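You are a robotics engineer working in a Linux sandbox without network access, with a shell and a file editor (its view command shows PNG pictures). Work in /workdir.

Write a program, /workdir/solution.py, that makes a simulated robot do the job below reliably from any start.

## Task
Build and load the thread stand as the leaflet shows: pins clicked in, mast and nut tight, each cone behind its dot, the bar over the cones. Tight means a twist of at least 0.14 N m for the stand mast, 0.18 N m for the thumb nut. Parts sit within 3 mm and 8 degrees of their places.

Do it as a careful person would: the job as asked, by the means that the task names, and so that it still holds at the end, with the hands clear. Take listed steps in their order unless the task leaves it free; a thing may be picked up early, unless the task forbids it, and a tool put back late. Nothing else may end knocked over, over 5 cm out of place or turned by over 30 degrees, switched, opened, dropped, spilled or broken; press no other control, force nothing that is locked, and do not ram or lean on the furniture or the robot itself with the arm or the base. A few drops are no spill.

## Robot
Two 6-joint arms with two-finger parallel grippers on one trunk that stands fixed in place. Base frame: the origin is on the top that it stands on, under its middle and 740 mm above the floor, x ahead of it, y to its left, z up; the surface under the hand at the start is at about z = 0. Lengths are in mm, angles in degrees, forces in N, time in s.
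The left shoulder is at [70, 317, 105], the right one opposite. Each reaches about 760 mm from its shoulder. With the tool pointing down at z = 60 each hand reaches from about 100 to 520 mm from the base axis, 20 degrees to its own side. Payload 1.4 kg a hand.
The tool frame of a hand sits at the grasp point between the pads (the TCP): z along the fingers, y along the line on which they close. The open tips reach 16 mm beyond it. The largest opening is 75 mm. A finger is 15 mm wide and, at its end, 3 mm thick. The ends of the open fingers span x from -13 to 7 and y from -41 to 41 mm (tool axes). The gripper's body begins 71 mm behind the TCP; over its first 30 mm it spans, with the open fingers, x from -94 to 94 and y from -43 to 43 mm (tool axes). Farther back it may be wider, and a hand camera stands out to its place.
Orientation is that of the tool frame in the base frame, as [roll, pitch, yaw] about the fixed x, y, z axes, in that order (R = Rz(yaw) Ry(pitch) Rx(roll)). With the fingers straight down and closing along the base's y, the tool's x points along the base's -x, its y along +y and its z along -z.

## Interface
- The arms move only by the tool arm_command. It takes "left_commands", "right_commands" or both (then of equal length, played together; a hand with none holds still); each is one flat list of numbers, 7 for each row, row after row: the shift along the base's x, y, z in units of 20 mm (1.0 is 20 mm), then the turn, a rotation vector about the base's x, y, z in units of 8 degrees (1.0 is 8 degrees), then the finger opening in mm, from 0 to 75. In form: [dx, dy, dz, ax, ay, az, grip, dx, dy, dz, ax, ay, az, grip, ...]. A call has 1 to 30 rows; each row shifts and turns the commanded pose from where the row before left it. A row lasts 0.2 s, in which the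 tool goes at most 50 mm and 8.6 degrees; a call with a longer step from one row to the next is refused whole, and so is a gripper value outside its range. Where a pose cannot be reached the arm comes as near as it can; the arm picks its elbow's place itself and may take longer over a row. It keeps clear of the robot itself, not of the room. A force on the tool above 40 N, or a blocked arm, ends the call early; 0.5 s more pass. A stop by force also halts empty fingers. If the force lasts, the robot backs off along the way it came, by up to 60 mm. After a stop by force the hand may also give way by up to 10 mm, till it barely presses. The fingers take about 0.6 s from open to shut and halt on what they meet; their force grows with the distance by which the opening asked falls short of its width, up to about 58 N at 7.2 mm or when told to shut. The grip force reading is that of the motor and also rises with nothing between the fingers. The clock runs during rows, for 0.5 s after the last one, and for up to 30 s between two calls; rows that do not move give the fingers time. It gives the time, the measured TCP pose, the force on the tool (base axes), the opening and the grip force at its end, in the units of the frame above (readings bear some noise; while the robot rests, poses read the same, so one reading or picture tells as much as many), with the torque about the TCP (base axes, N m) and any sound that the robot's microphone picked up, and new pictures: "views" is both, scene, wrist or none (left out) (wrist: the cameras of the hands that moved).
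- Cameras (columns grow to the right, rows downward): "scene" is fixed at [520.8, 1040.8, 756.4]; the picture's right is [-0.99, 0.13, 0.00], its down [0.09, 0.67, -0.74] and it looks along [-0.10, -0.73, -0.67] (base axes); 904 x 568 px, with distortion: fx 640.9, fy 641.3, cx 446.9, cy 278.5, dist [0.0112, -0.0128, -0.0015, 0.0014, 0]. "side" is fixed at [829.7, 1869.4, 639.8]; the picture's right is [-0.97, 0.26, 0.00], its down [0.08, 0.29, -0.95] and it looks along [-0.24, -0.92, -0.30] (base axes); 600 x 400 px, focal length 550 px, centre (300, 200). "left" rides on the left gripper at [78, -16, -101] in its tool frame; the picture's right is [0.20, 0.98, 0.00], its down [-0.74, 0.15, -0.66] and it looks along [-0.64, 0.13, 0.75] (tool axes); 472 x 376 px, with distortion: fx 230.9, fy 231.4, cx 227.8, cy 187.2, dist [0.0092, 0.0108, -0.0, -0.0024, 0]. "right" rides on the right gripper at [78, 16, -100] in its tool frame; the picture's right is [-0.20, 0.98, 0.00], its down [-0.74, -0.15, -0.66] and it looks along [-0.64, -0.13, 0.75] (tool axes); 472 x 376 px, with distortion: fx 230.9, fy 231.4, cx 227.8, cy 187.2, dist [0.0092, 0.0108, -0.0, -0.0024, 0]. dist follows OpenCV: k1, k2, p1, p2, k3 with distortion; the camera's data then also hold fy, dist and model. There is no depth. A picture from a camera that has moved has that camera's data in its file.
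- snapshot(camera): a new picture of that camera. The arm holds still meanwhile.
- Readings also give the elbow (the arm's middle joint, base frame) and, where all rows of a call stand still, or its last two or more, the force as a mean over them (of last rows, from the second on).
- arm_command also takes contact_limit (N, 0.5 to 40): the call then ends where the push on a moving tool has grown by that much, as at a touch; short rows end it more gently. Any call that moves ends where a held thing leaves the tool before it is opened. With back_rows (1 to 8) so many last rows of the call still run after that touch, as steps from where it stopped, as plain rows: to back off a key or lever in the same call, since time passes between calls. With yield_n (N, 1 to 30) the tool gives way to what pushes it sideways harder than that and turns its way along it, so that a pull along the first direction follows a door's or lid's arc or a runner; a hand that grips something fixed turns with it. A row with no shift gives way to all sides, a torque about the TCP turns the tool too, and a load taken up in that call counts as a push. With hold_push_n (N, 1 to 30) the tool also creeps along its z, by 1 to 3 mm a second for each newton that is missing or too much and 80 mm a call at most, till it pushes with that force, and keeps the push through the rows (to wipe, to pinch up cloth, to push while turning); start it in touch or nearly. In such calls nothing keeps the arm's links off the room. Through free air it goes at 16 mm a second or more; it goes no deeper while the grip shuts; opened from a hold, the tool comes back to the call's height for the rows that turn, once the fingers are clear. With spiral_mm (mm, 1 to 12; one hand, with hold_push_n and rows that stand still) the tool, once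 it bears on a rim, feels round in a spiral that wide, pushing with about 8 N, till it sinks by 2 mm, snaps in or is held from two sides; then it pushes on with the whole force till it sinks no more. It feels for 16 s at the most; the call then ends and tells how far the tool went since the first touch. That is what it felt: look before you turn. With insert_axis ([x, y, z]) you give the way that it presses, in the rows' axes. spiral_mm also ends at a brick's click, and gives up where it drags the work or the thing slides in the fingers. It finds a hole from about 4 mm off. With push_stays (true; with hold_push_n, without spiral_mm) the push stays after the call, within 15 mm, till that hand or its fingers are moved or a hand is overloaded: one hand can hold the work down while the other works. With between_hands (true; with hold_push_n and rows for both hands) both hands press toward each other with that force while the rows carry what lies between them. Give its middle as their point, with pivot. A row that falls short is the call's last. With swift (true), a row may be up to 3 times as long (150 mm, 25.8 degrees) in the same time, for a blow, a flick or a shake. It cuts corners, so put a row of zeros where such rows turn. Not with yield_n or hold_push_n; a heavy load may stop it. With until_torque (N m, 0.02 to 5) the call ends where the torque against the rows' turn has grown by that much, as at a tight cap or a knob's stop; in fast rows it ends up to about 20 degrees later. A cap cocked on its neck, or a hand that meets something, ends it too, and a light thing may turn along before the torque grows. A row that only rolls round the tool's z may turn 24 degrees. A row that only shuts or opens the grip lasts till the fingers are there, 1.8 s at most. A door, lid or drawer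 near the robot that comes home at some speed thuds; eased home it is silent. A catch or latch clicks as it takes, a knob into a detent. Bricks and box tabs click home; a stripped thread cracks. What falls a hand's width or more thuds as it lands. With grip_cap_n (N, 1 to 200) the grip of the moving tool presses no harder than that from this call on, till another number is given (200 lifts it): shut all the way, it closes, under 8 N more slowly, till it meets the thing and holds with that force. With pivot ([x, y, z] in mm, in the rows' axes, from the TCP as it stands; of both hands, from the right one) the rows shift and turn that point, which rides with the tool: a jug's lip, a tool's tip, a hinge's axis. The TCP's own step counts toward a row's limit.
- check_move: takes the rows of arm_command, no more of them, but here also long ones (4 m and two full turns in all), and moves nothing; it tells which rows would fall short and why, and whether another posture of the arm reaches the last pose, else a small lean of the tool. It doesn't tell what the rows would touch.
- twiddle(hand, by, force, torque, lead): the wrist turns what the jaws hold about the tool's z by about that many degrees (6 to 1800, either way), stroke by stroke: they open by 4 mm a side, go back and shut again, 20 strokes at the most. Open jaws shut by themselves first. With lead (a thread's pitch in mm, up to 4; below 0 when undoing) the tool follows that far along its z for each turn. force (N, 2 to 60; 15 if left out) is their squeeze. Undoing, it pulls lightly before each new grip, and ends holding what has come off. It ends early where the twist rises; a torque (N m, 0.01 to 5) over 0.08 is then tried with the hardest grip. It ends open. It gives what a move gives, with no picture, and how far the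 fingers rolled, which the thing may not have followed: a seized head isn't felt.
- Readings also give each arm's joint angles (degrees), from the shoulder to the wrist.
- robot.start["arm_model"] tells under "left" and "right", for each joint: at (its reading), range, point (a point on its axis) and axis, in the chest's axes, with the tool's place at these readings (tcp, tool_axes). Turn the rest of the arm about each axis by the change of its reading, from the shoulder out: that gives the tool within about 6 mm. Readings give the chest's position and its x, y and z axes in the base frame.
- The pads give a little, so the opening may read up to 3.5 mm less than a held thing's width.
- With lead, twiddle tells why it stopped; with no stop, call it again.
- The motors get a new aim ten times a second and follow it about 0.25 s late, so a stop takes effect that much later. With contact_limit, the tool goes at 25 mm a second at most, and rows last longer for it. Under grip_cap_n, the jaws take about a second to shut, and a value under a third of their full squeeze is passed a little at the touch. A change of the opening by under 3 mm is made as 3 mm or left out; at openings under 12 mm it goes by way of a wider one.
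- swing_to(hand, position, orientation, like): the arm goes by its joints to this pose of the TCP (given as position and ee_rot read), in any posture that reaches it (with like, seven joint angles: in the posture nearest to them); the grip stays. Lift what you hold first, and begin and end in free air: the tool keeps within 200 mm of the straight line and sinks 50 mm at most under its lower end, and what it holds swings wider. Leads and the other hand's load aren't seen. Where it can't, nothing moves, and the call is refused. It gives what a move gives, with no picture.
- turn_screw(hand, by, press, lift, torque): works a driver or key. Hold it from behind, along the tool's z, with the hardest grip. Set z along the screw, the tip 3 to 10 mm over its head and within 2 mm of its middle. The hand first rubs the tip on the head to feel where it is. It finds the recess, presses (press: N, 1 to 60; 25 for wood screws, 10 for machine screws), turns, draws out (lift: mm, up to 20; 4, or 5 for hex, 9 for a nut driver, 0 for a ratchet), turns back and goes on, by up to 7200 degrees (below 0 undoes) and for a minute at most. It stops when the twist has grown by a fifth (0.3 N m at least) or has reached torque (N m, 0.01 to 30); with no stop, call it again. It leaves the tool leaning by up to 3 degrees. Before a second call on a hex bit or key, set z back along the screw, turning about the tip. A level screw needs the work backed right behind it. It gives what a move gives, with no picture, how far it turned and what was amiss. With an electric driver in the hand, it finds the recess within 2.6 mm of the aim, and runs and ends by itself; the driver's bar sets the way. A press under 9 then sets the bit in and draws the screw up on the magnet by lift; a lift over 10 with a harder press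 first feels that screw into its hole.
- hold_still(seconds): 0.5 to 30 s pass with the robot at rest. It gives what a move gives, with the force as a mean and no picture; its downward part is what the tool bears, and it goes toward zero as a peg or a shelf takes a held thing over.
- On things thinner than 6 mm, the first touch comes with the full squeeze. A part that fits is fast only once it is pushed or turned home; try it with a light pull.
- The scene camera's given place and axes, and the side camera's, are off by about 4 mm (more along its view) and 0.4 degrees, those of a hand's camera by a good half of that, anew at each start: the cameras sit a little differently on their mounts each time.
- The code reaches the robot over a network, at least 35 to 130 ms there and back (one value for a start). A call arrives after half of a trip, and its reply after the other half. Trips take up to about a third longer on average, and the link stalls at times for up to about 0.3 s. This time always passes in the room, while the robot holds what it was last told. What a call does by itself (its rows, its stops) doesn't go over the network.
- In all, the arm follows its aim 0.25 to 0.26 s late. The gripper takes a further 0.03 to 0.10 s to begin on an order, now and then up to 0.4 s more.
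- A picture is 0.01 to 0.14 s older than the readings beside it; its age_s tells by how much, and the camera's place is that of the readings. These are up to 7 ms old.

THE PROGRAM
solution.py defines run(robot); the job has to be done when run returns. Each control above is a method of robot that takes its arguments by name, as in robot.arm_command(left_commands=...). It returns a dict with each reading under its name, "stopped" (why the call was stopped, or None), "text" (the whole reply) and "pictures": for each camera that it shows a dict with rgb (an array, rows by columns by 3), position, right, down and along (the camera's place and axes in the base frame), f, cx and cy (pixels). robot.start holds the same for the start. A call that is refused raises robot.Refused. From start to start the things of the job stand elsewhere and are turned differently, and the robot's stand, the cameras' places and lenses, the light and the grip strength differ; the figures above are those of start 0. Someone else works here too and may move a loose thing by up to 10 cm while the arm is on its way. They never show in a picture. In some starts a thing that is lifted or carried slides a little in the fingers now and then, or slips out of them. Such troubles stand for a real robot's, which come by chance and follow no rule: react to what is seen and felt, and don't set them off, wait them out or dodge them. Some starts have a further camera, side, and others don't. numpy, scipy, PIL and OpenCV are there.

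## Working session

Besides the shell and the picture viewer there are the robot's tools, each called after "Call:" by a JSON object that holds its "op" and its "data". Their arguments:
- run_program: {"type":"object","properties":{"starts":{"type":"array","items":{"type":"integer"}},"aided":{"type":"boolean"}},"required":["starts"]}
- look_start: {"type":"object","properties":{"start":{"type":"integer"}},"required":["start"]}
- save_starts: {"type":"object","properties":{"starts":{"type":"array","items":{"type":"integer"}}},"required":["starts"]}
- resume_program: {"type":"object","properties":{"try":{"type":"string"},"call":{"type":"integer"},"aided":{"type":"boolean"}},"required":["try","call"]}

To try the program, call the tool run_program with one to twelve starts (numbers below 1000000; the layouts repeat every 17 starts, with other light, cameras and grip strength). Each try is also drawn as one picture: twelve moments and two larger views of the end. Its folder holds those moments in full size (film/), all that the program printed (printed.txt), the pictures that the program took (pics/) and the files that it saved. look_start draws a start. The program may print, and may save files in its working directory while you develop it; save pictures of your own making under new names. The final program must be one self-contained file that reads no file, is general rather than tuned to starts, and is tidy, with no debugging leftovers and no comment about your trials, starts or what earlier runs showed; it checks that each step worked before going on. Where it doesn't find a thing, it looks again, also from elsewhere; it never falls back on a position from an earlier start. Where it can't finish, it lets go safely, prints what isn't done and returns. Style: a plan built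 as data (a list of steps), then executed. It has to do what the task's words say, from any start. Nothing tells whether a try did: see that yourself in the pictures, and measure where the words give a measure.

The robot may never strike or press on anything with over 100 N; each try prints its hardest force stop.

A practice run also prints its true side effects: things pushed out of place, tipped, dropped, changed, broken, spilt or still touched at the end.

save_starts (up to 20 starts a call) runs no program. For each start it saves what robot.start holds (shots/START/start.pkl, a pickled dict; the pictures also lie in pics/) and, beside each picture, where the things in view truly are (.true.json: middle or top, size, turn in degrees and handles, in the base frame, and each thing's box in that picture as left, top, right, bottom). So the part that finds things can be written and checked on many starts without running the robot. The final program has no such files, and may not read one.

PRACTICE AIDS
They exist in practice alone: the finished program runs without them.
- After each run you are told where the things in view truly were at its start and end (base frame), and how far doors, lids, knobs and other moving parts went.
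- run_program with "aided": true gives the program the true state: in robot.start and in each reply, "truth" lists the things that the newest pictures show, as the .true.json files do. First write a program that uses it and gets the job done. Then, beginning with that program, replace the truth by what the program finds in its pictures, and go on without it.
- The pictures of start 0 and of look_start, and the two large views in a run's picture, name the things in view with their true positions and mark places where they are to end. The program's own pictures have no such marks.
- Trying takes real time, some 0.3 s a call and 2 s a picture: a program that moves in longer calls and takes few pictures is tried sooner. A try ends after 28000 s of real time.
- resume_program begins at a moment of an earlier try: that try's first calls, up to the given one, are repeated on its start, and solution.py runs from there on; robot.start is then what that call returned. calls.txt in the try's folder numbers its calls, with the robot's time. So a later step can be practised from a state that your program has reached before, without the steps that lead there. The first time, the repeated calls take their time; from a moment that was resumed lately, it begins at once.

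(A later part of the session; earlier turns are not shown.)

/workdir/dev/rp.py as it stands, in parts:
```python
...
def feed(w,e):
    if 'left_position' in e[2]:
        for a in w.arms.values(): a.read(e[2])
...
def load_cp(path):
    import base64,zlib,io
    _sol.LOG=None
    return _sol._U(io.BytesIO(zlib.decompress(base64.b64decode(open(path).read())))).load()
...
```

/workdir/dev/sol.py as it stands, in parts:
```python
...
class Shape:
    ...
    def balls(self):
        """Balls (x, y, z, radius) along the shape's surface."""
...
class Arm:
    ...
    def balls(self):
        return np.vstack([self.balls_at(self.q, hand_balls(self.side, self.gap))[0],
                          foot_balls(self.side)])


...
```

View /workdir/runs/019_start2/film.png

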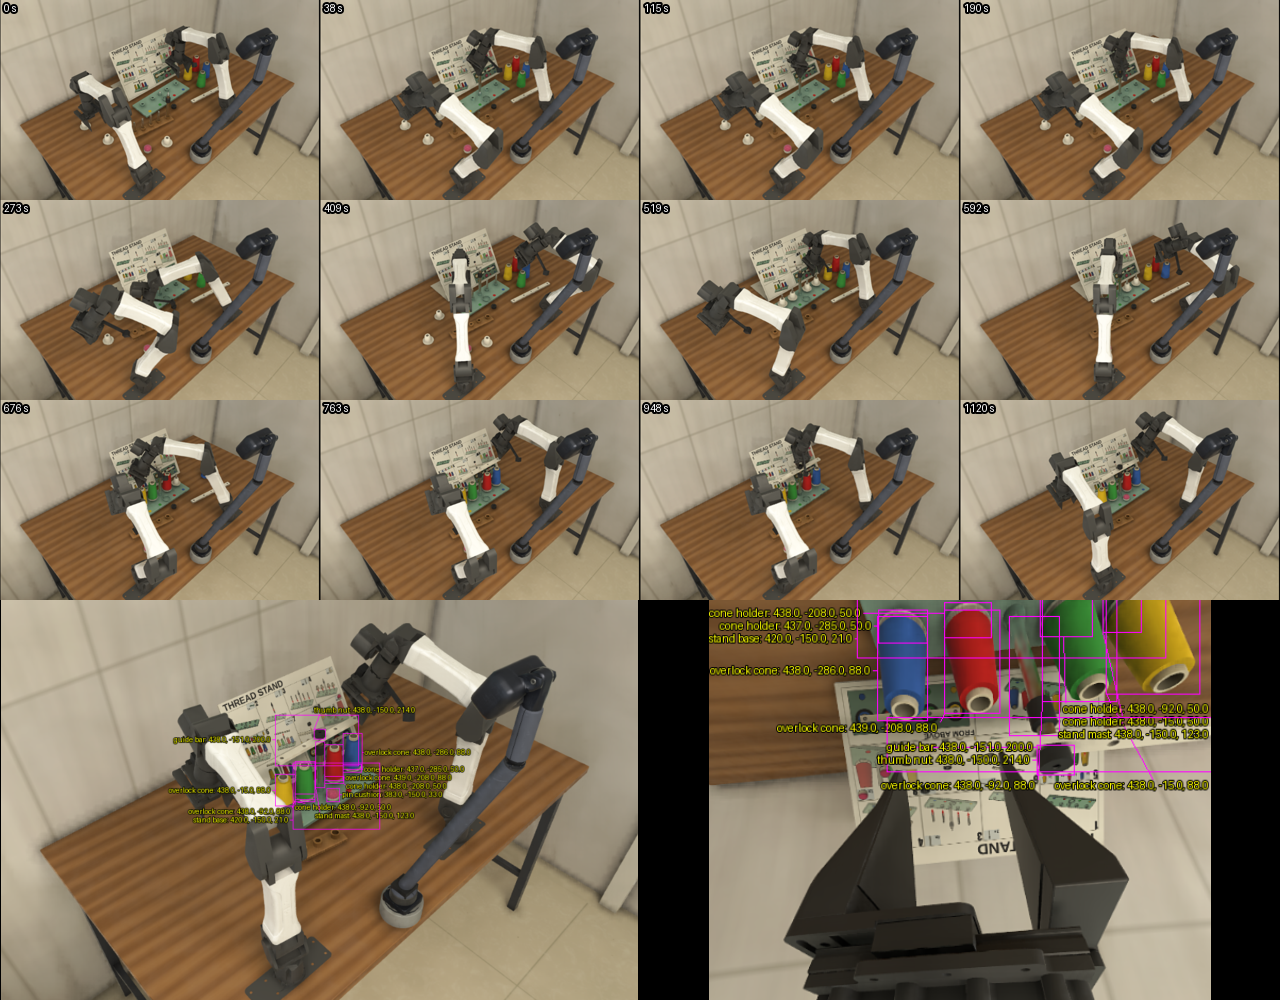

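```bash
cd /workdir && grep -v -e 'look ' runs/019_start4/notes.txt | sed -n '/#26[0-9]/,$p' | head -30 | cut -c1-220; cat dev/src/10_kin.py dev/src/70_grasp.py
```

```text
#260 t388 inhand P[-0.27 -0.04 25.59][13.42 145.17 -3.92] 30.80 81/0.84
#262 t392 inhand P[-0.23 -0.06 25.58][13.42 145.15 -3.87] 30.80 81/0.93
#264 t394 inhand P[-0.24 -0.07 25.59][13.43 145.12 -3.84] 30.80 81/0.84
#269 t399 inhand P[-0.25 -0.08 25.61][13.44 145.14 -3.81] 30.80 81/0.86
#269 t399 probe holder (0, 0) [0.56 0.73 5.46] [0.16 0.12 -9.13] [-0.35 -0.37 -10.42] 1.30
#270 t401 lower [0.08 -0.44 45.06] [3.50 -2.60 1.80]
#271 t402 lower [0.18 0.34 33.48] [2.90 -1.60 0.70]
#272 t403 lower [-0.41 -1.57 28.88] [-0.90 2.10 5.40]
#276 t407 MOUNTED holder P[17.97 58.01 29.93][-0.18 -0.09 -0.00] 43/0.95
#276 t407 CHECKPOINT 276
#277 t407 CARRY holder 1.29 right 35.00 120 70 P[438.64 -157.97 29.68][-0.04 0.08 0.12]
#280 t418   REPLY arm_command None ['right hand out of reach, approached as far as the arm can: row 19 (row 19: the arm would meet the other arm; short by 5.0 mm and 1.0 degrees)']
#280 t418 TROUBLE the right arm fell short (out of reach)
#282 t419   REPLY arm_command None ['right hand out of reach, approached as far as the arm can: row 1 (row 1: the arm would meet the other arm; short by 3.0 mm and 0.0 degrees)']
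#283 t419 CARRY holder 1.29 right 35.00 120 70 P[438.61 -157.97 29.68][-0.04 0.08 0.12]
#285 t424   REPLY arm_command None ['right hand out of reach, approached as far as the arm can: row 5 (row 5: the arm would meet the other arm; short by 3.0 mm and 1.0 degrees)']
#285 t424 TROUBLE the right arm fell short (out of reach)
#287 t425 CARRY holder 1.29 right 35.00 120 70 P[438.59 -157.97 29.68][-0.04 0.08 0.12]
#287 t425 FAIL Traceback (most recent call last):
  File "solution.py", line 2285, in run
    try: w.execute(PLAN)
         ~~~~~~~~~^^^^^^
  File "solution.py", line 2217, in execute
    self.achieve(step, plan[k + 1:])
    ~~~~~~~~~~~~^^^^^^^^^^^^^^^^^^^^
  File "solution.py", line 2199, in achieve
    return self.perform(step, later)
           ~~~~~~~~~~~~^^^^^^^^^^^^^
  File "solution.py", line 2164, in perform
    self.pick_up(step, later)
# ---------------------------------------------------------------- the robot's build

SIGN = {"left": 1.0, "right": -1.0}
JOINT_LOW = np.array([-148.0, -88, 14, -88, 2, -118])
JOINT_HIGH = np.array([173.0, 118, 175, 88, 178, 118])
UPPER_ARM, FOREARM, FOREARM_DROP, WRIST, HAND, HAND_OFFSET = 264.0, 245.0, 60.0, 74.0, 166.3, 44.0
OPEN, LINK_BALLS = 75.0, 14
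STIFFNESS = np.array([80, 80, 80, 10, 10, 10]) * DEG  # of the joints, in N m per degree
FRICTION_LAG = np.array([0.3, 0.58, 0.6, 0.55, 0.42, 0.38])


def arm_base(side):
    return np.array([60.0, 300 * SIGN[side], 105.0])


def forward(side, q):
    """Tool poses, and a point on and the direction of each joint's axis, for rows of angles."""
    s = SIGN[side]
    q = np.atleast_2d(q)[:, :, None] * DEG
    out = np.cos(q[:, 0]) * [1, 0, 0] - s * np.sin(q[:, 0]) * [0, 1, 0]
    across = np.cross(UP, out)

    def leaning(angle):
        return np.sin(angle) * out + np.cos(angle) * UP

    base = np.broadcast_to(arm_base(side), out.shape)
    shoulder = base + 20 * out
    elbow = shoulder + UPPER_ARM * leaning(q[:, 1])
    bend = q[:, 1] + q[:, 2]
    wrist = elbow + FOREARM * leaning(bend) - FOREARM_DROP * leaning(bend + np.pi / 2)
    link, side_axis = leaning(bend + q[:, 3]), leaning(bend + q[:, 3] + np.pi / 2)
    knuckle = wrist + WRIST * link
    z = np.sin(q[:, 4]) * link - s * np.cos(q[:, 4]) * across
    x = np.cos(q[:, 5]) * side_axis - s * np.sin(q[:, 5]) * np.cross(z, side_axis)
    T = np.zeros((len(q), 4, 4))
    T[:, :3] = np.stack([x, np.cross(z, x), z, knuckle + HAND * z + HAND_OFFSET * x], -1)
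    T[:, 3, 3] = 1
    points = np.stack([base, shoulder, elbow, wrist, knuckle, knuckle], 1)
    axes = np.stack([-s * UP + 0 * out, across, across, across, -s * side_axis, -s * z], 1)
    return T, points, axes


def inverse(side, T):
    """Joint angles for tool poses, elbow up; NaN where the arm is too short."""
    s = SIGN[side]
    T = np.reshape(T, (-1, 4, 4))
    x, z = T[:, :3, 0], T[:, :3, 2]
    knuckle = T[:, :3, 3] - HAND_OFFSET * x - HAND * z - arm_base(side)
    out = unit(knuckle * [1, 1, 0])
    across = np.cross(UP, out)
    sideways = (z * across).sum(1)
    link = unit(z - sideways[:, None] * across)
    wrist = knuckle - WRIST * link
    r, h = (wrist * out).sum(1) - 20, wrist[:, 2]
    lower = np.hypot(FOREARM, FOREARM_DROP)
    c = (r * r + h * h - UPPER_ARM ** 2 - lower ** 2) / (2 * UPPER_ARM * lower)
    bend = np.arccos(np.where(np.abs(c) <= 1, c, np.nan))
    q2 = np.arctan2(r, h) - np.arctan2(lower * np.sin(bend), UPPER_ARM + lower * c)
    q3 = bend + np.arctan2(FOREARM_DROP, FOREARM)
    q4 = wrap(np.arctan2((link * out).sum(1), link[:, 2]) - q2 - q3, 2 * np.pi)
    side_axis = np.cross(across, link)
    q6 = -s * np.arctan2((x * np.cross(z, side_axis)).sum(1), (x * side_axis).sum(1))
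    q1 = -s * np.arctan2(out[:, 1], out[:, 0])
    return np.stack([q1, q2, q3, q4, np.arccos(np.clip(-s * sideways, -1, 1)), q6], 1) / DEG


def joint_margin(q):
    return np.nan_to_num(np.minimum(q - JOINT_LOW, JOINT_HIGH - q).min(-1), nan=-99.0)


def ball_chain(a, b, radius, count):
    return [(*p, radius) for p in np.linspace(a, b, count)]


def hand_balls(side, gap):
    """Balls (x, y, z, radius) that fill the hand, in its tool frame."""
    balls = []
    for z, far, thick in ((15, -8, 4), (9, -13, 4), (2, -19, 5), (-6, -26, 6.5), (-15, -34, 9),
                          (-27, -45, 14), (-41, -58, 20), (-58, -80, 25)):
        r = thick / 2
        for y in (-gap / 2 - r, gap / 2 + r):
            balls += ball_chain((5 - r, y, z), (far + r, y, z), r, 2 + int((5 - far) / (thick + 7)))
    for y in (-34, -11, 11, 34):
        balls += ball_chain((-10, y, -84), (-78, y, -84), 16, 4)
    balls += ball_chain((-44, 0, -112), (-44, 0, -170), 34, 3)
    balls += ball_chain((0, 4, -140), (66, 14, -116), 10, 5) + [(86, 17, -109, 20)]
    return np.array(balls) * [1, -SIGN[side], 1, 1]


def link_balls(points, axes, side):
    """Balls that fill wrist, forearm, elbow and upper arm, for rows of postures."""
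    _, shoulder, elbow, wrist, knuckle, _ = np.moveaxis(points, 1, 0)
    balls = [(knuckle - 52 * -SIGN[side] * axes[:, 4], 40), (knuckle, 36), (wrist, 42)]
    crest = elbow + FOREARM_DROP * unit(np.cross(wrist - elbow, axes[:, 2]))
    balls += [(wrist + t * (crest - wrist), 36) for t in (0.2, 0.4, 0.6, 0.8)]
    balls += [(crest, 48), (elbow, 56)]
    balls += [(elbow + t * (shoulder - elbow), 42) for t in (0.2, 0.4, 0.6, 0.8, 1)]
    return np.stack([np.c_[c, np.full(len(c), r)] for c, r in balls], 1)


def foot_balls(side):
    x, y, _ = arm_base(side)
    return np.array(ball_chain((x, y, 15), (x, y, 60), 44, 2))


POLE_BALLS = np.array(ball_chain((0, 0, 15), (0, 0, 60), 52, 2)
                      + ball_chain((0, 0, 100), (-165, 0, 620), 32, 13))

# Edges of a finger that the hand's camera sees against the background, from end to end, with the
# finger to their right; y counts outward from its pad.
FINGER_EDGES = (((-16.0, 0.2, 5), (-45.9, 2.1, -28)), ((5.0, 7.0, -7), (5.1, 3.5, 13)),
                ((5.2, 22.1, -46), (5.2, 10.0, -17)))


def hand_outlines(side, gap):
    """Corner points of the convex pieces of the hand that block its own camera's view."""
    pieces = [[(x, y, z) for x, z in ((-45, -72), (-8, -72), (0, -112)) for y in (-47, 47)],
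              [(4, y - gap / 2, z) for y in (-25, 36) for z in (-60, -68)]
              + [(-45, y - gap / 2, -68) for y in (-25, 36)]]
    for finger in (-1, 1):
        tip = [(5, 0, 18), (5, 3, 18), (-5, 0, 18), (-5, 3, 18)]
        waist = [(5, 0, -11), (5, 7.5, -11), (-30, 1, -11), (-30, 7.5, -11)]
        root = [(5, 3, -65), (5, 25, -52), (5, 25, -65), (-75, 4, -60), (-58, 25, -60)]
        for piece in (tip + waist, waist + root):
            pieces.append([(x, finger * (gap / 2 + y), z) for x, y, z in piece])
    return [np.array(piece, float) * [1, -SIGN[side], 1] for piece in pieces]


# ---------------------------------------------------------------- choosing how to hold things

@dataclass(frozen=True)
class Grip:
    """How a kind of thing is held."""
    height: float  # of the TCP above the thing's foot
    width: float  # of the thing between the pads
    squeeze: float
    lean: float  # the preferred angle between the fingers and the thing's axis
    setback: float = 0.0  # how far the TCP stays short of that axis
    spins: tuple = tuple(range(0, 360, 10))  # directions, in the thing's frame, to reach along

    @property
    def wide(self):
        return self.width + 26

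    @property
    def loose(self):
        return self.width + 16

    def tool(self, spin, lean):
        """The tool's pose in the thing's frame."""
        return tool_pose(self.height * UP - self.setback * towards(spin), spin, lean)


GRIPS = {"mast": Grip(134, 24, 40, 25), "pin": Grip(60, 12, 60, 15),
         "holder": Grip(26, 31, 30, 15), "cone": Grip(82, 44, 25, 20),
         "bar": Grip(20, 22, 60, 35, 8, (90, 270)), "nut": Grip(21, 29, 34, 35, 6),
         "cushion": Grip(27.5, 38, 25, 40, 6)}
LEANS = np.arange(5, 56, 5.0)
LIFT = 32.0


@dataclass
class Reach:
    """One way for an arm to have a thing in hand at some place."""
    merit: float
    arm: Arm = None
    place: Fixed = None  # where the thing is, or is to go
    lean: float = 0.0
    spin: float = 0.0
    standoff: np.ndarray = None  # from where the open hand comes, or whither it leaves


NO_REACH = Reach(-99.0)


def ease(q):
    """A penalty, zero or less, for postures near the arm's limits or with a much bent wrist."""
    q = np.nan_to_num(q)
    return -(0.8 * (12 - joint_margin(q)).clip(0) + 0.25 * (40 - q[..., 2]).clip(0)
             + 0.05 * np.abs(q[..., 4] - 90) + 0.02 * np.abs(q[..., 5]))


def comfort(space, poses):
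    """The merit of poses of the tool, by their room and their posture; -99 where impossible."""
    q = space.arm.angles_for(poses)
    room = space.clearance(q)
    return np.where(room < 3, -99, 3 * (room - 9).clip(None, 0) + 0.5 * room.clip(9, 22) + ease(q))


def reaches(world, arm, thing, place, gap, rise, sweep):
    """For each lean, the best reach at a thing at a place with the fingers open by gap. The thing
    comes or leaves straight up by rise, and is turned by sweep to either side."""
    grip, T = GRIPS[thing.kind], place.pose()
    space = Space(world, arm, gap, alone=True, work=(thing, T))
    options = list(itertools.product(LEANS, grip.spins))
    tools = np.array([T @ grip.tool(spin, lean) for lean, spin in options])
    merit = np.full(len(options), 99.0)

    def worth(poses):
        out, live = np.full(len(poses), -99.0), merit > -20
        if live.any():
            out[live] = comfort(space, poses[live])
        return out

    def moved(by):
        out = tools.copy()
        out[:, :3, 3] += by
        return out

    for turn in {0, sweep, -sweep, sweep / 2, -sweep / 2}:
        merit = np.minimum(merit, worth(T @ pose(yaw=turn) @ inv(T) @ tools))
    for part in (1, 0.5):
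        merit = np.minimum(merit, worth(moved(part * rise * UP)) + 3)
    top = max(carry(T, piece)[:, 2].max() for piece in thing.shape.hulls)
    ways = [np.outer(top + 40 - tools[:, 2, 3], UP),
            np.cross(UP, tools[:, :3, 1]) * (grip.width / 2 + 45) + 25 * UP]
    exits = [np.min([worth(moved(part * way)) + 4 * part for part in (1, 0.7, 0.35)], 0) - 2 * k
             for k, way in enumerate(ways)]
    merit = np.minimum(merit, np.max(exits, 0))
    best = dict.fromkeys(LEANS, NO_REACH)
    for k, (lean, spin) in enumerate(options):
        if merit[k] > best[lean].merit:
            best[lean] = Reach(merit[k], arm, place, lean, spin, ways[np.argmax(exits, 0)[k]][k])
    return list(best.values())


def takes(world, thing, place):
    """The reaches, by arm and lean, for taking a thing that stands at a place."""
    return [reach for arm in world.arms.values()
            for reach in reaches(world, arm, thing, place, GRIPS[thing.kind].wide, LIFT, 0)]


def puts(world, thing, places, rise=LIFT, sweep=0):
    """The reaches, by arm and lean, for putting a thing at the best of some places."""
    found = [[reach for arm in world.arms.values()
              for reach in reaches(world, arm, thing, place, GRIPS[thing.kind].loose, rise, sweep)]
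             for place in places]
    return [max(rivals, key=lambda reach: reach.merit) for rivals in zip(*found)]


@dataclass
class Carry:
    """A thing with a take and a put by the same arm at the same lean."""
    thing: Thing
    take: Reach
    put: Reach

    @property
    def merit(self):
        merits = self.take.merit, self.put.merit
        return min(merits) + 0.2 * max(merits) - 0.12 * abs(self.put.lean - GRIPS[self.thing.kind].lean)


def best_carry(thing, take_reaches, put_reaches):
    return max((Carry(thing, *pair) for pair in zip(take_reaches, put_reaches)), key=lambda c: c.merit)


def free_spots(world, thing, count):
    """Places on the bare table between the arms and the plate, well away from everything else."""
    spots, balls = [], thing.shape.balls()
    for _ in range(40 * count):
        T = world.table.pose() @ pose(world.rng.uniform((170, -330, 0), (600, 400, 0)),
                                      yaw=world.rng.uniform(0, 180))
        points = carry(T, balls[:, :3])
        gaps = [other.shape.distance(carry(inv(other.pose()), points)).min()
                for other in world.things if other is not thing]
        if min(gaps) > 45 and points[:, 0].min() > 135 and len(spots) < count:
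            spots.append(Fixed(world.table, T))
    return spots


def relay(world, thing, put_reaches):
    """The best way in two carries by a spot on the table: its merit and the first carry."""
    first_takes, best = takes(world, thing, thing), (-99.0, None)
    for spot in free_spots(world, thing, 30):
        second = best_carry(thing, takes(world, thing, spot), put_reaches)
        if second.merit > best[0]:
            first = best_carry(thing, first_takes, puts(world, thing, [spot]))
            best = max(best, (min(first.merit, second.merit), first), key=lambda entry: entry[0])
        if best[0] > 6:
            break
    return best
```

View /workdir/runs/019_start4/film.png

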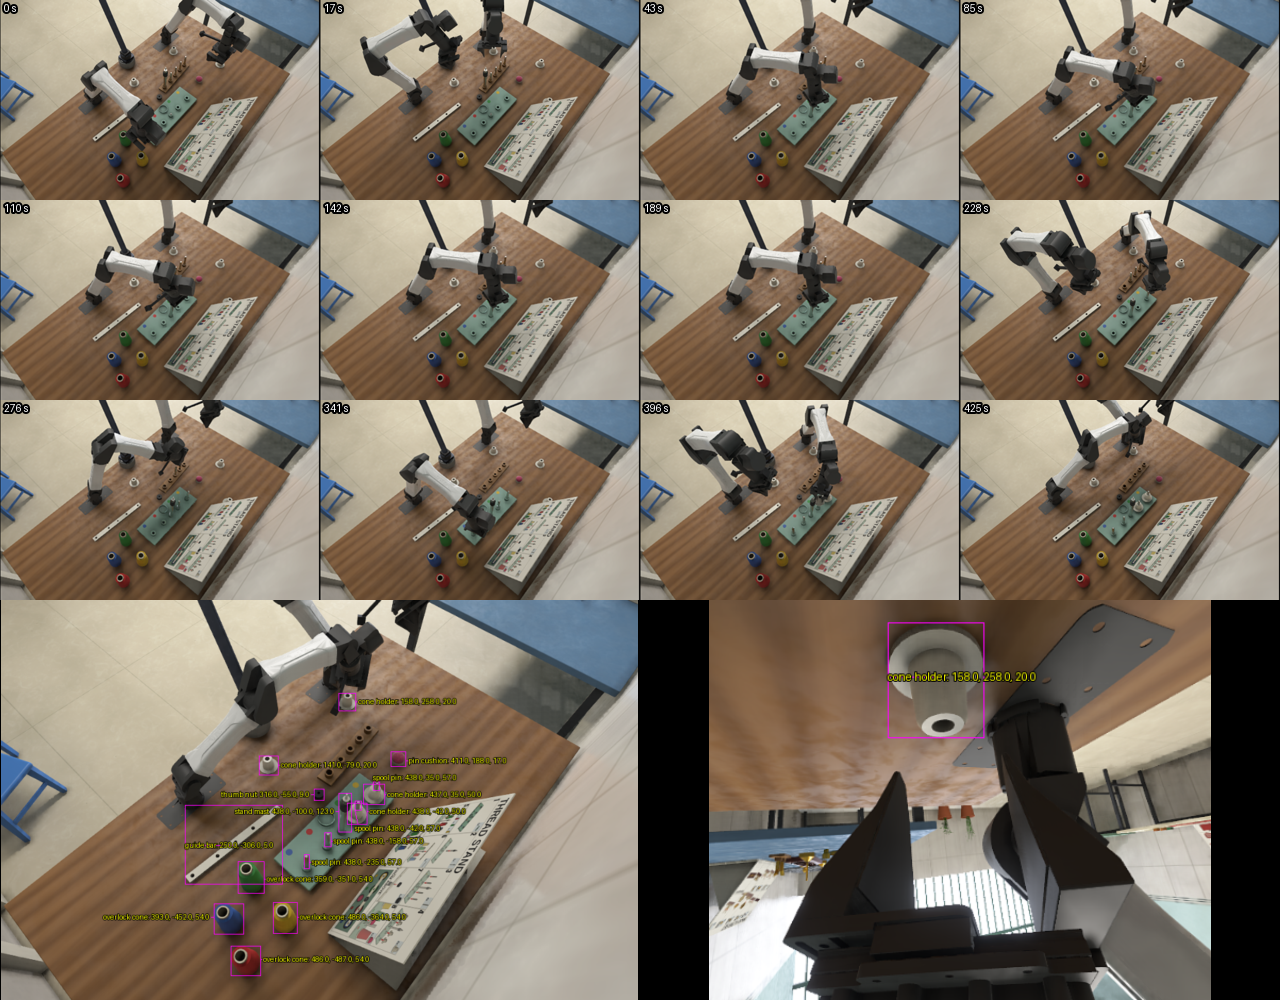

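```bash
cd /workdir && cat dev/rp.py dev/tw.py | head -80; ls runs/019_start4 | head -30
```

```text
import sys;sys.path.insert(0,'/workdir/dev')
from vt import *
class R: pass
def world_of(L,cls=World):
    r=R();r.start=L[0][2];return cls(r)
def feed(w,e):
    if 'left_position' in e[2]:
        for a in w.arms.values(): a.read(e[2])
def tonepic(v):
    pal=np.array([(128,95,65),(110,110,110),(255,255,255),(0,0,0),(130,200,180),(255,100,170),(230,200,0),(0,160,0),(200,0,0),(0,0,220)],np.uint8)
    im=pal[v.tones()];im[v.hidden()>0]//=2;im[v.hidden()>0,2]+=90;return im
def aims(L):
    """yield (i, side, aim q, read q, joint torque) from a log, tracking the commanded pose"""
    w=world_of(L);C={s:forward(s,w.arms[s].q)[0][0] for s in SIGN}
    for i,e in enumerate(L[1:],1):
        if 'left_position' not in e[2]: continue
        feed(w,e)
        for s in SIGN:
            rows=e[1].get(s+'_commands')
            if rows is None: continue
            for r in np.reshape(rows,(-1,7)): C[s]=pose(C[s][:3,3]+20*r[:3],rot(r[3:6]*8*DEG)@C[s][:3,:3])
            a=w.arms[s];T,P,A=[x[0] for x in forward(s,a.q)]
            tau=np.cross(A,T[:3,3]-P)@a.force/1000+A@a.torque
            if e[2]['stopped'] or 'out of reach' in e[2]['text']: C[s]=T;continue
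            yield i,s,inverse(s,C[s])[0],a.q,tau
import sol as _sol
def load_cp(path):
    import base64,zlib,io
    _sol.LOG=None
    return _sol._U(io.BytesIO(zlib.decompress(base64.b64decode(open(path).read())))).load()
def aims2(L,cp):
    w,_=load_cp(cp);C={s:forward(s,w.arms[s].aim)[0][0] for s in SIGN}
    for i,e in enumerate(L[1:],1):
        if 'left_position' not in e[2]: continue
        feed(w,e)
        for s in SIGN:
            rows=e[1].get(s+'_commands')
            if rows is None: continue
            for r in np.reshape(rows,(-1,7)): C[s]=pose(C[s][:3,3]+20*r[:3],rot(r[3:6]*8*DEG)@C[s][:3,:3])
            a=w.arms[s];T,P,A=[x[0] for x in forward(s,a.q)]
            yield i,s,inverse(s,C[s])[0],a.q,np.cross(A,T[:3,3]-P)@a.force/1000+A@a.torque
from rp import *
def layout(n,cls=Mover):
    r=R();r.start=pickle.load(open(f'/workdir/shots/{n}/start.pkl','rb'));w=cls(r)
    V=[w.view('scene',r.start['pictures']['scene'])];v=V[0]
    w.plate=pl=w.discover(V,'plate')
    TR=truth(n)
    for o in TR:
        k=KIND.get(o['name'])
        if k in (None,'pin','mast'): continue
        col=None
        if k=='cone':
            col=max([c for c in THREAD_COLOURS if not w.all('cone',c)],key=lambda c:sum(v.lookup(v.tones(),v.project(np.array([*o['centre'][:2],z])))==TONES.index(c) for z in range(10,100,5)))
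        w.add(k,w.table,pose((*o['centre'][:2],0),yaw=o['yaw']-90),spread(.3,.05,.02,.3),col)
    m=[o for o in TR if o['name']=='stand mast'][0];ps=[o for o in TR if o['name']=='spool pin']
    d=np.mean([o['centre'][:2] for o in ps],0)-m['centre'][:2]
    w.rack=w.add('rack',w.table,pose((*m['centre'][:2],0),yaw=bearing(d)-90)@pose((0,-RACK_MAST,0)),spread(.7,.05,.02,.5))
    for r,val,s in IN_RACK: w.add(r,w.rack,val,s)
    ea=w.add('easel',w.table,pl.pose()@pose((250,-55,0)),spread(25,0,0,4));lf=w.add('leaflet',ea,LEAFLET_ON_EASEL,spread(1,1,.5,.1))
    w.trial(V,[lf],.45,100)
    return w
belief.pkl
calls.txt
cp129.txt
cp157.txt
cp191.txt
cp222.txt
cp249.txt
cp276.txt
cp7.txt
cp99.txt
film
film.png
log.pkl
notes.txt
pics
printed.txt
solution.py
```

```bash
cd /workdir && cat > tmp/t30.py <<'E'
import sys;sys.path.insert(0,'/workdir/dev')
from rp import *
w,_=load_cp('runs/019_start4/cp276.txt')
L=load_log('runs/019_start4') if 'load_log' in globals() else None
if L is None:
    L=[];f=open('runs/019_start4/log.pkl','rb')
    while 1:
        try:L.append(pickle.load(f))
        except EOFError:break
for e in L[277:]:
    if 'left_position' not in e[2]: continue
    feed(w,e)
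    a,b=w.arms['right'].balls(),w.arms['left'].balls()
    D=cdist(a[:,:3],b[:,:3])-a[:,3:]-b[:,3]
    i,j=np.unravel_index(D.argmin(),D.shape)
    print(e[3],w.arms['right'].q,w.arms['left'].q,'D %.1f'%D.min(),i-len(a),j-len(b),a[i],b[j],'reach' in e[2]['text'])
E
OMP_NUM_THREADS=1 python3 tmp/t30.py; grep -l "other arm\|would meet" runs/*/notes.txt runs/*/calls.txt 2>/dev/null | head; cat tmp/t20.py
```

```text
278 [  9.76 -15.81  81.23  79.9   80.89 -13.87] [ -0.41 -16.18  75.99  83.49  90.32   4.32] D 438.7 -26 -28 [ 300.67 -204.97  402.6    16.  ] [275.1  264.97 396.79  16.  ] False
279 [  9.76 -15.81  81.23  79.9   80.89 -13.87] [  6.74 -13.5   78.87  76.75  84.63  -3.05] D 395.0 -26 -26 [ 300.67 -204.97  402.61   16.  ] [329.23 221.02 410.33  16.  ] False
280 [ 74.93  47.64  46.24  59.39  61.42 -46.05] [  6.66 -13.53  79.01  76.66  84.47  -3.11] D 17.6 -16 -17 [207.46 223.38 273.01  40.  ] [190.33 270.58 332.2   20.  ] True
281 [ 74.95  47.51  46.43  59.23  61.5  -45.99] [  6.66 -13.53  79.01  76.66  84.47  -3.11] D 17.5 -16 -17 [207.2  223.18 273.27  40.  ] [190.33 270.58 332.2   20.  ] False
282 [ 74.95  47.51  46.43  59.23  61.5  -45.99] [  6.66 -13.53  79.01  76.66  84.47  -3.11] D 17.5 -16 -17 [207.2  223.18 273.27  40.  ] [190.33 270.58 332.2   20.  ] True
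284 [ 74.95  47.51  46.43  59.23  61.5  -45.99] [-24.8  -38.74 106.46  61.9   93.58   5.6 ] D 48.4 -16 -17 [207.2  223.18 273.27  40.  ] [141.2  309.09 271.43  20.  ] False
285 [ 76.62  57.22  31.24  62.96  66.08 -38.14] [-24.57 -38.73 106.45  61.92  93.94   5.82] D 21.7 -42 -4 [109.68 252.46 164.39  12.5 ] [ 48.79 294.5  146.02  42.  ] True
286 [ 76.6   57.17  31.32  62.87  66.15 -38.13] [-24.57 -38.73 106.45  61.92  93.94   5.82] D 21.9 -16 -17 [197.69 249.74 263.57  40.  ] [141.46 308.75 271.42  20.  ] False
runs/019_start4/notes.txt
import sys;sys.path.insert(0,'/workdir/dev')
from tw import *
for n in map(int,sys.argv[1:]):
    w=layout(n,Job);w.dots=THREAD_COLOURS;t0=time.time();out=f'{n} y{w.plate.at()[1]:.0f}'
    for k,s in enumerate(PLAN):
        try:
            for i in range(3):
                c=w.choose(s,PLAN[k+1:]);out+=f' {s.kind[:3]}:{c.take.arm.side[0]}{c.take.lean:.0f}/{c.merit:.0f}'
                c.thing.put(c.put.place.parent,c.put.place.value,spread())
                if c.thing.parent is w.plate: break
                out+='>'
            if s.kind=='bar': c.thing.value=pose(s.foot)
        except (Trouble,IndexError) as e:
            out+=f' {s.kind.upper()}!'
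            P=[t for t in w.all(s.kind,None if s.dot is None else w.dots[s.dot]) if t.parent is not w.plate]
            if P: P[0].put(w.plate,pose(s.foot),spread())
    print(out,'%.0fs'%(time.time()-t0),flush=True)
```

```bash
cd /workdir && for s in 2 3; do grep -e MOUNTED -e skew -e CARRY runs/019_start$s/notes.txt | cut -c1-120; grep probe runs/019_start$s/notes.txt | awk '{print $4}' | uniq -c | tr '\n' ' '; echo; done
```

```text
#8 t16 CARRY mast 4.38 right 25.00 60 20 P[443.01 -153.21 29.67][0.01 0.01 0.15]
#109 t218 MOUNTED mast P[18.11 -0.00 30.54][0.05 -0.11 0.00] 116/0.88
#110 t218 CARRY pin 4.12 left 15.00 350 320 P[439.89 -15.79 15.94][-0.02 0.03 -0.03]
#142 t259 MOUNTED pin P[17.99 135.07 15.94][0.07 -0.05 -0.00] 47/0.89
#143 t259 CARRY pin 3.24 right 15.00 80 60 P[440.17 -93.72 16.00][-0.02 0.04 -0.14]
#172 t294 MOUNTED pin P[18.11 57.95 16.03][-0.01 0.04 0.00] 48/0.98
#173 t294 CARRY pin 1.32 right 10.00 60 310 P[439.54 -209.55 16.05][-0.02 0.05 -0.15]
#201 t330 MOUNTED pin P[18.06 -58.04 16.03][0.09 0.04 0.00] 49/0.90
#202 t330 CARRY pin 4.26 right 15.00 70 0 P[439.52 -286.42 16.07][-0.02 0.05 -0.11]
#230 t370 MOUNTED pin P[18.02 -135.07 16.08][0.08 -0.02 0.00] 48/0.94
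#231 t370 CARRY holder 5.68 left 20.00 0 320 P[439.83 -15.82 29.70][-0.01 0.06 -0.08]
#260 t409 MOUNTED holder P[17.79 134.95 29.74][-0.11 -0.25 -0.00] 64/1.00
#261 t409 CARRY holder 3.07 left 35.00 350 290 P[439.44 -92.65 29.72][-0.02 0.06 -0.01]
#268 t416 CARRY holder 3.07 left 45.00 350 310 P[439.55 -92.57 29.72][-0.02 0.06 -0.02]
#294 t447 MOUNTED holder P[18.16 58.23 29.76][-0.24 -0.18 -0.00] 74/0.99
#295 t447 CARRY holder 1.47 right 35.00 50 70 P[439.74 -209.00 29.76][-0.02 0.07 -0.07]
#319 t485 MOUNTED holder P[17.72 -57.87 30.34][0.11 -0.14 -0.00] 34/0.85
#320 t485 CARRY holder 6.22 right 15.00 70 0 P[439.36 -285.82 29.78][-0.02 0.07 -0.12]
#346 t518 MOUNTED holder P[17.93 -134.87 29.79][-0.10 -0.19 -0.00] 65/0.98
#347 t518 CARRY green cone 6.21 right 20.00 340 60 P[206.80 75.47 -0.00][-0.00 -0.00 9.43]
#366 t556 CARRY green cone 3.71 left 40.00 290 310 P[439.86 -92.67 33.74][-0.02 0.07 -0.07]
#393 t592 MOUNTED green cone P[18.11 58.35 33.68][-0.00 -0.06 -0.00] 58/0.90
#394 t592 CARRY red cone 2.53 right 30.00 340 70 P[439.64 -208.94 33.77][-0.02 0.07 -0.02]
#435 t640 MOUNTED red cone P[18.51 -58.63 34.36][0.01 -0.05 0.00] 72/0.94
#436 t640 CARRY yellow cone 4.82 right 30.00 350 40 P[439.48 -15.77 33.69][-0.01 0.07 -0.02]
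#466 t676 MOUNTED yellow cone P[18.40 134.77 33.95][0.01 0.04 -0.00] 72/0.99
#467 t676 CARRY blue cone 6.22 right 20.00 330 0 P[439.38 -285.76 33.74][-0.01 0.08 -0.02]
#498 t711 MOUNTED blue cone P[18.13 -135.88 34.02][-0.04 -0.21 -0.00] 87/0.97
#499 t711 CARRY bar 4.52 right 35.00 90 270 P[439.63 -150.65 194.71][0.06 0.07 104.98]
#520 t738 MOUNTED bar P[17.93 -0.41 194.73][0.02 -0.22 105.15] 210/0.82
#521 t738 skew -74.83 P[17.71 -0.51 194.99][0.03 -0.11 105.17]
#530 t755 skew -4.85 P[17.71 -0.70 195.01][0.20 -0.16 175.15]
#538 t763 skew -0.34 P[17.68 -0.77 194.97][0.60 -0.39 179.66]
#539 t763 CARRY nut 7.10 right 35.00 30 30 P[439.93 -151.04 204.72][-0.01 0.08 -0.07]
#698 t1086 MOUNTED nut P[17.64 0.03 205.12][-0.60 0.39 0.00] 55/0.85
#699 t1086 CARRY cushion 9.16 right 45.00 70 10 P[385.03 -151.16 15.90][-0.01 0.08 -0.04]
#721 t1114 MOUNTED cushion P[-36.52 0.37 16.34][-0.18 -0.02 -0.00] 62/0.76
      1 mast       4 pin       4 holder       4 cone       1 bar       2 nut       1 cushion 
#8 t16 CARRY mast 4.26 right 25.00 70 30 P[441.30 -51.02 29.64][0.01 0.01 0.02]
#111 t202 MOUNTED mast P[18.15 0.12 30.49][0.13 -0.04 -0.00] 119/0.84
#112 t202 CARRY pin 4.27 left 15.00 310 330 P[439.51 86.21 15.87][-0.02 0.02 -0.14]
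#142 t238 MOUNTED pin P[18.01 134.93 16.60][0.15 0.06 0.00] 48/0.98
#143 t238 CARRY pin 2.20 right 20.00 70 70 P[439.80 8.50 15.93][-0.02 0.03 -0.03]
#174 t278 MOUNTED pin P[18.10 58.00 16.02][-0.00 0.09 0.00] 48/0.92
#175 t278 CARRY pin 1.05 right 55.00 80 30 P[439.96 -107.76 15.97][-0.02 0.04 0.03]
#210 t321 MOUNTED pin P[18.02 -58.04 15.64][0.08 0.04 -0.00] 40/0.97
#211 t321 CARRY pin 4.31 right 15.00 70 20 P[439.97 -184.67 16.01][-0.02 0.04 0.14]
#239 t354 MOUNTED pin P[17.99 -134.98 16.10][-0.08 0.00 -0.00] 48/0.96
#240 t354 CARRY holder 6.21 left 15.00 30 330 P[438.99 85.41 29.57][-0.03 0.04 0.13]
#266 t386 MOUNTED holder P[17.83 134.52 29.92][0.02 -0.16 0.00] 64/0.98
#267 t386 CARRY holder 2.56 left 35.00 350 290 P[438.43 8.52 29.62][-0.03 0.05 0.13]
#291 t415 MOUNTED holder P[18.16 58.01 30.07][-0.19 -0.10 0.00] 50/0.98
#292 t415 CARRY holder 0.67 right 50.00 90 30 P[438.57 -107.84 29.73][-0.04 0.05 0.07]
#305 t434 CARRY holder 0.63 right 50.00 90 30 P[438.59 -107.72 29.73][-0.04 0.05 0.05]
#339 t481 MOUNTED holder P[18.06 -58.17 29.69][0.17 -0.01 0.00] 69/0.84
#340 t481 CARRY holder 3.15 left 45.00 0 310 P[438.96 -184.33 29.79][-0.04 0.05 0.18]
#367 t521 MOUNTED holder P[18.26 -135.24 30.19][-0.08 -0.14 0.00] 64/1.00
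#368 t521 CARRY green cone 2.65 left 50.00 300 320 P[438.06 8.87 33.65][-0.03 0.05 0.12]
#393 t554 MOUNTED green cone P[18.87 57.64 33.07][0.03 0.07 -0.00] 106/0.81
#394 t554 CARRY red cone 3.14 right 30.00 350 70 P[438.67 -107.28 33.69][-0.03 0.05 0.12]
#425 t590 MOUNTED red cone P[17.24 -58.28 34.07][0.06 -0.09 -0.00] 72/0.97
#426 t590 CARRY yellow cone 3.71 right 40.00 0 50 P[437.99 85.84 33.60][-0.02 0.06 0.14]
#472 t643 MOUNTED yellow cone P[19.30 134.77 33.96][0.16 0.32 0.00] 61/0.98
#473 t643 CARRY blue cone 6.25 right 20.00 340 20 P[438.59 -184.32 33.69][-0.02 0.05 0.14]
#499 t673 MOUNTED blue cone P[18.11 -134.64 33.92][-0.01 -0.01 0.00] 83/0.96
#500 t673 CARRY bar 6.29 left 40.00 90 270 P[438.51 -49.16 194.62][0.00 0.06 45.14]
#522 t702 MOUNTED bar P[18.06 0.01 195.23][0.14 -0.05 45.18] 206/0.88
#523 t702 skew 45.19 P[18.06 0.01 195.23][0.14 -0.05 45.19]
#531 t715 skew 4.36 P[18.09 0.12 195.20][0.14 0.21 4.36]
#539 t723 skew 1.14 P[18.23 0.25 195.17][0.12 0.36 1.14]
#540 t723 CARRY nut 6.89 right 40.00 40 50 P[438.80 -49.72 204.62][-0.02 0.06 0.11]
#708 t1066 MOUNTED nut P[18.22 -0.04 204.95][-0.01 -0.81 0.00] 56/0.86
#709 t1066 CARRY cushion 8.04 right 45.00 80 10 P[383.75 -49.70 15.79][-0.02 0.06 0.13]
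#731 t1094 MOUNTED cushion P[-36.54 0.11 16.33][-0.03 -0.09 -0.00] 65/0.85
      1 mast       5 pin       6 holder       4 cone       1 bar       5 nut       1 cushion 
```

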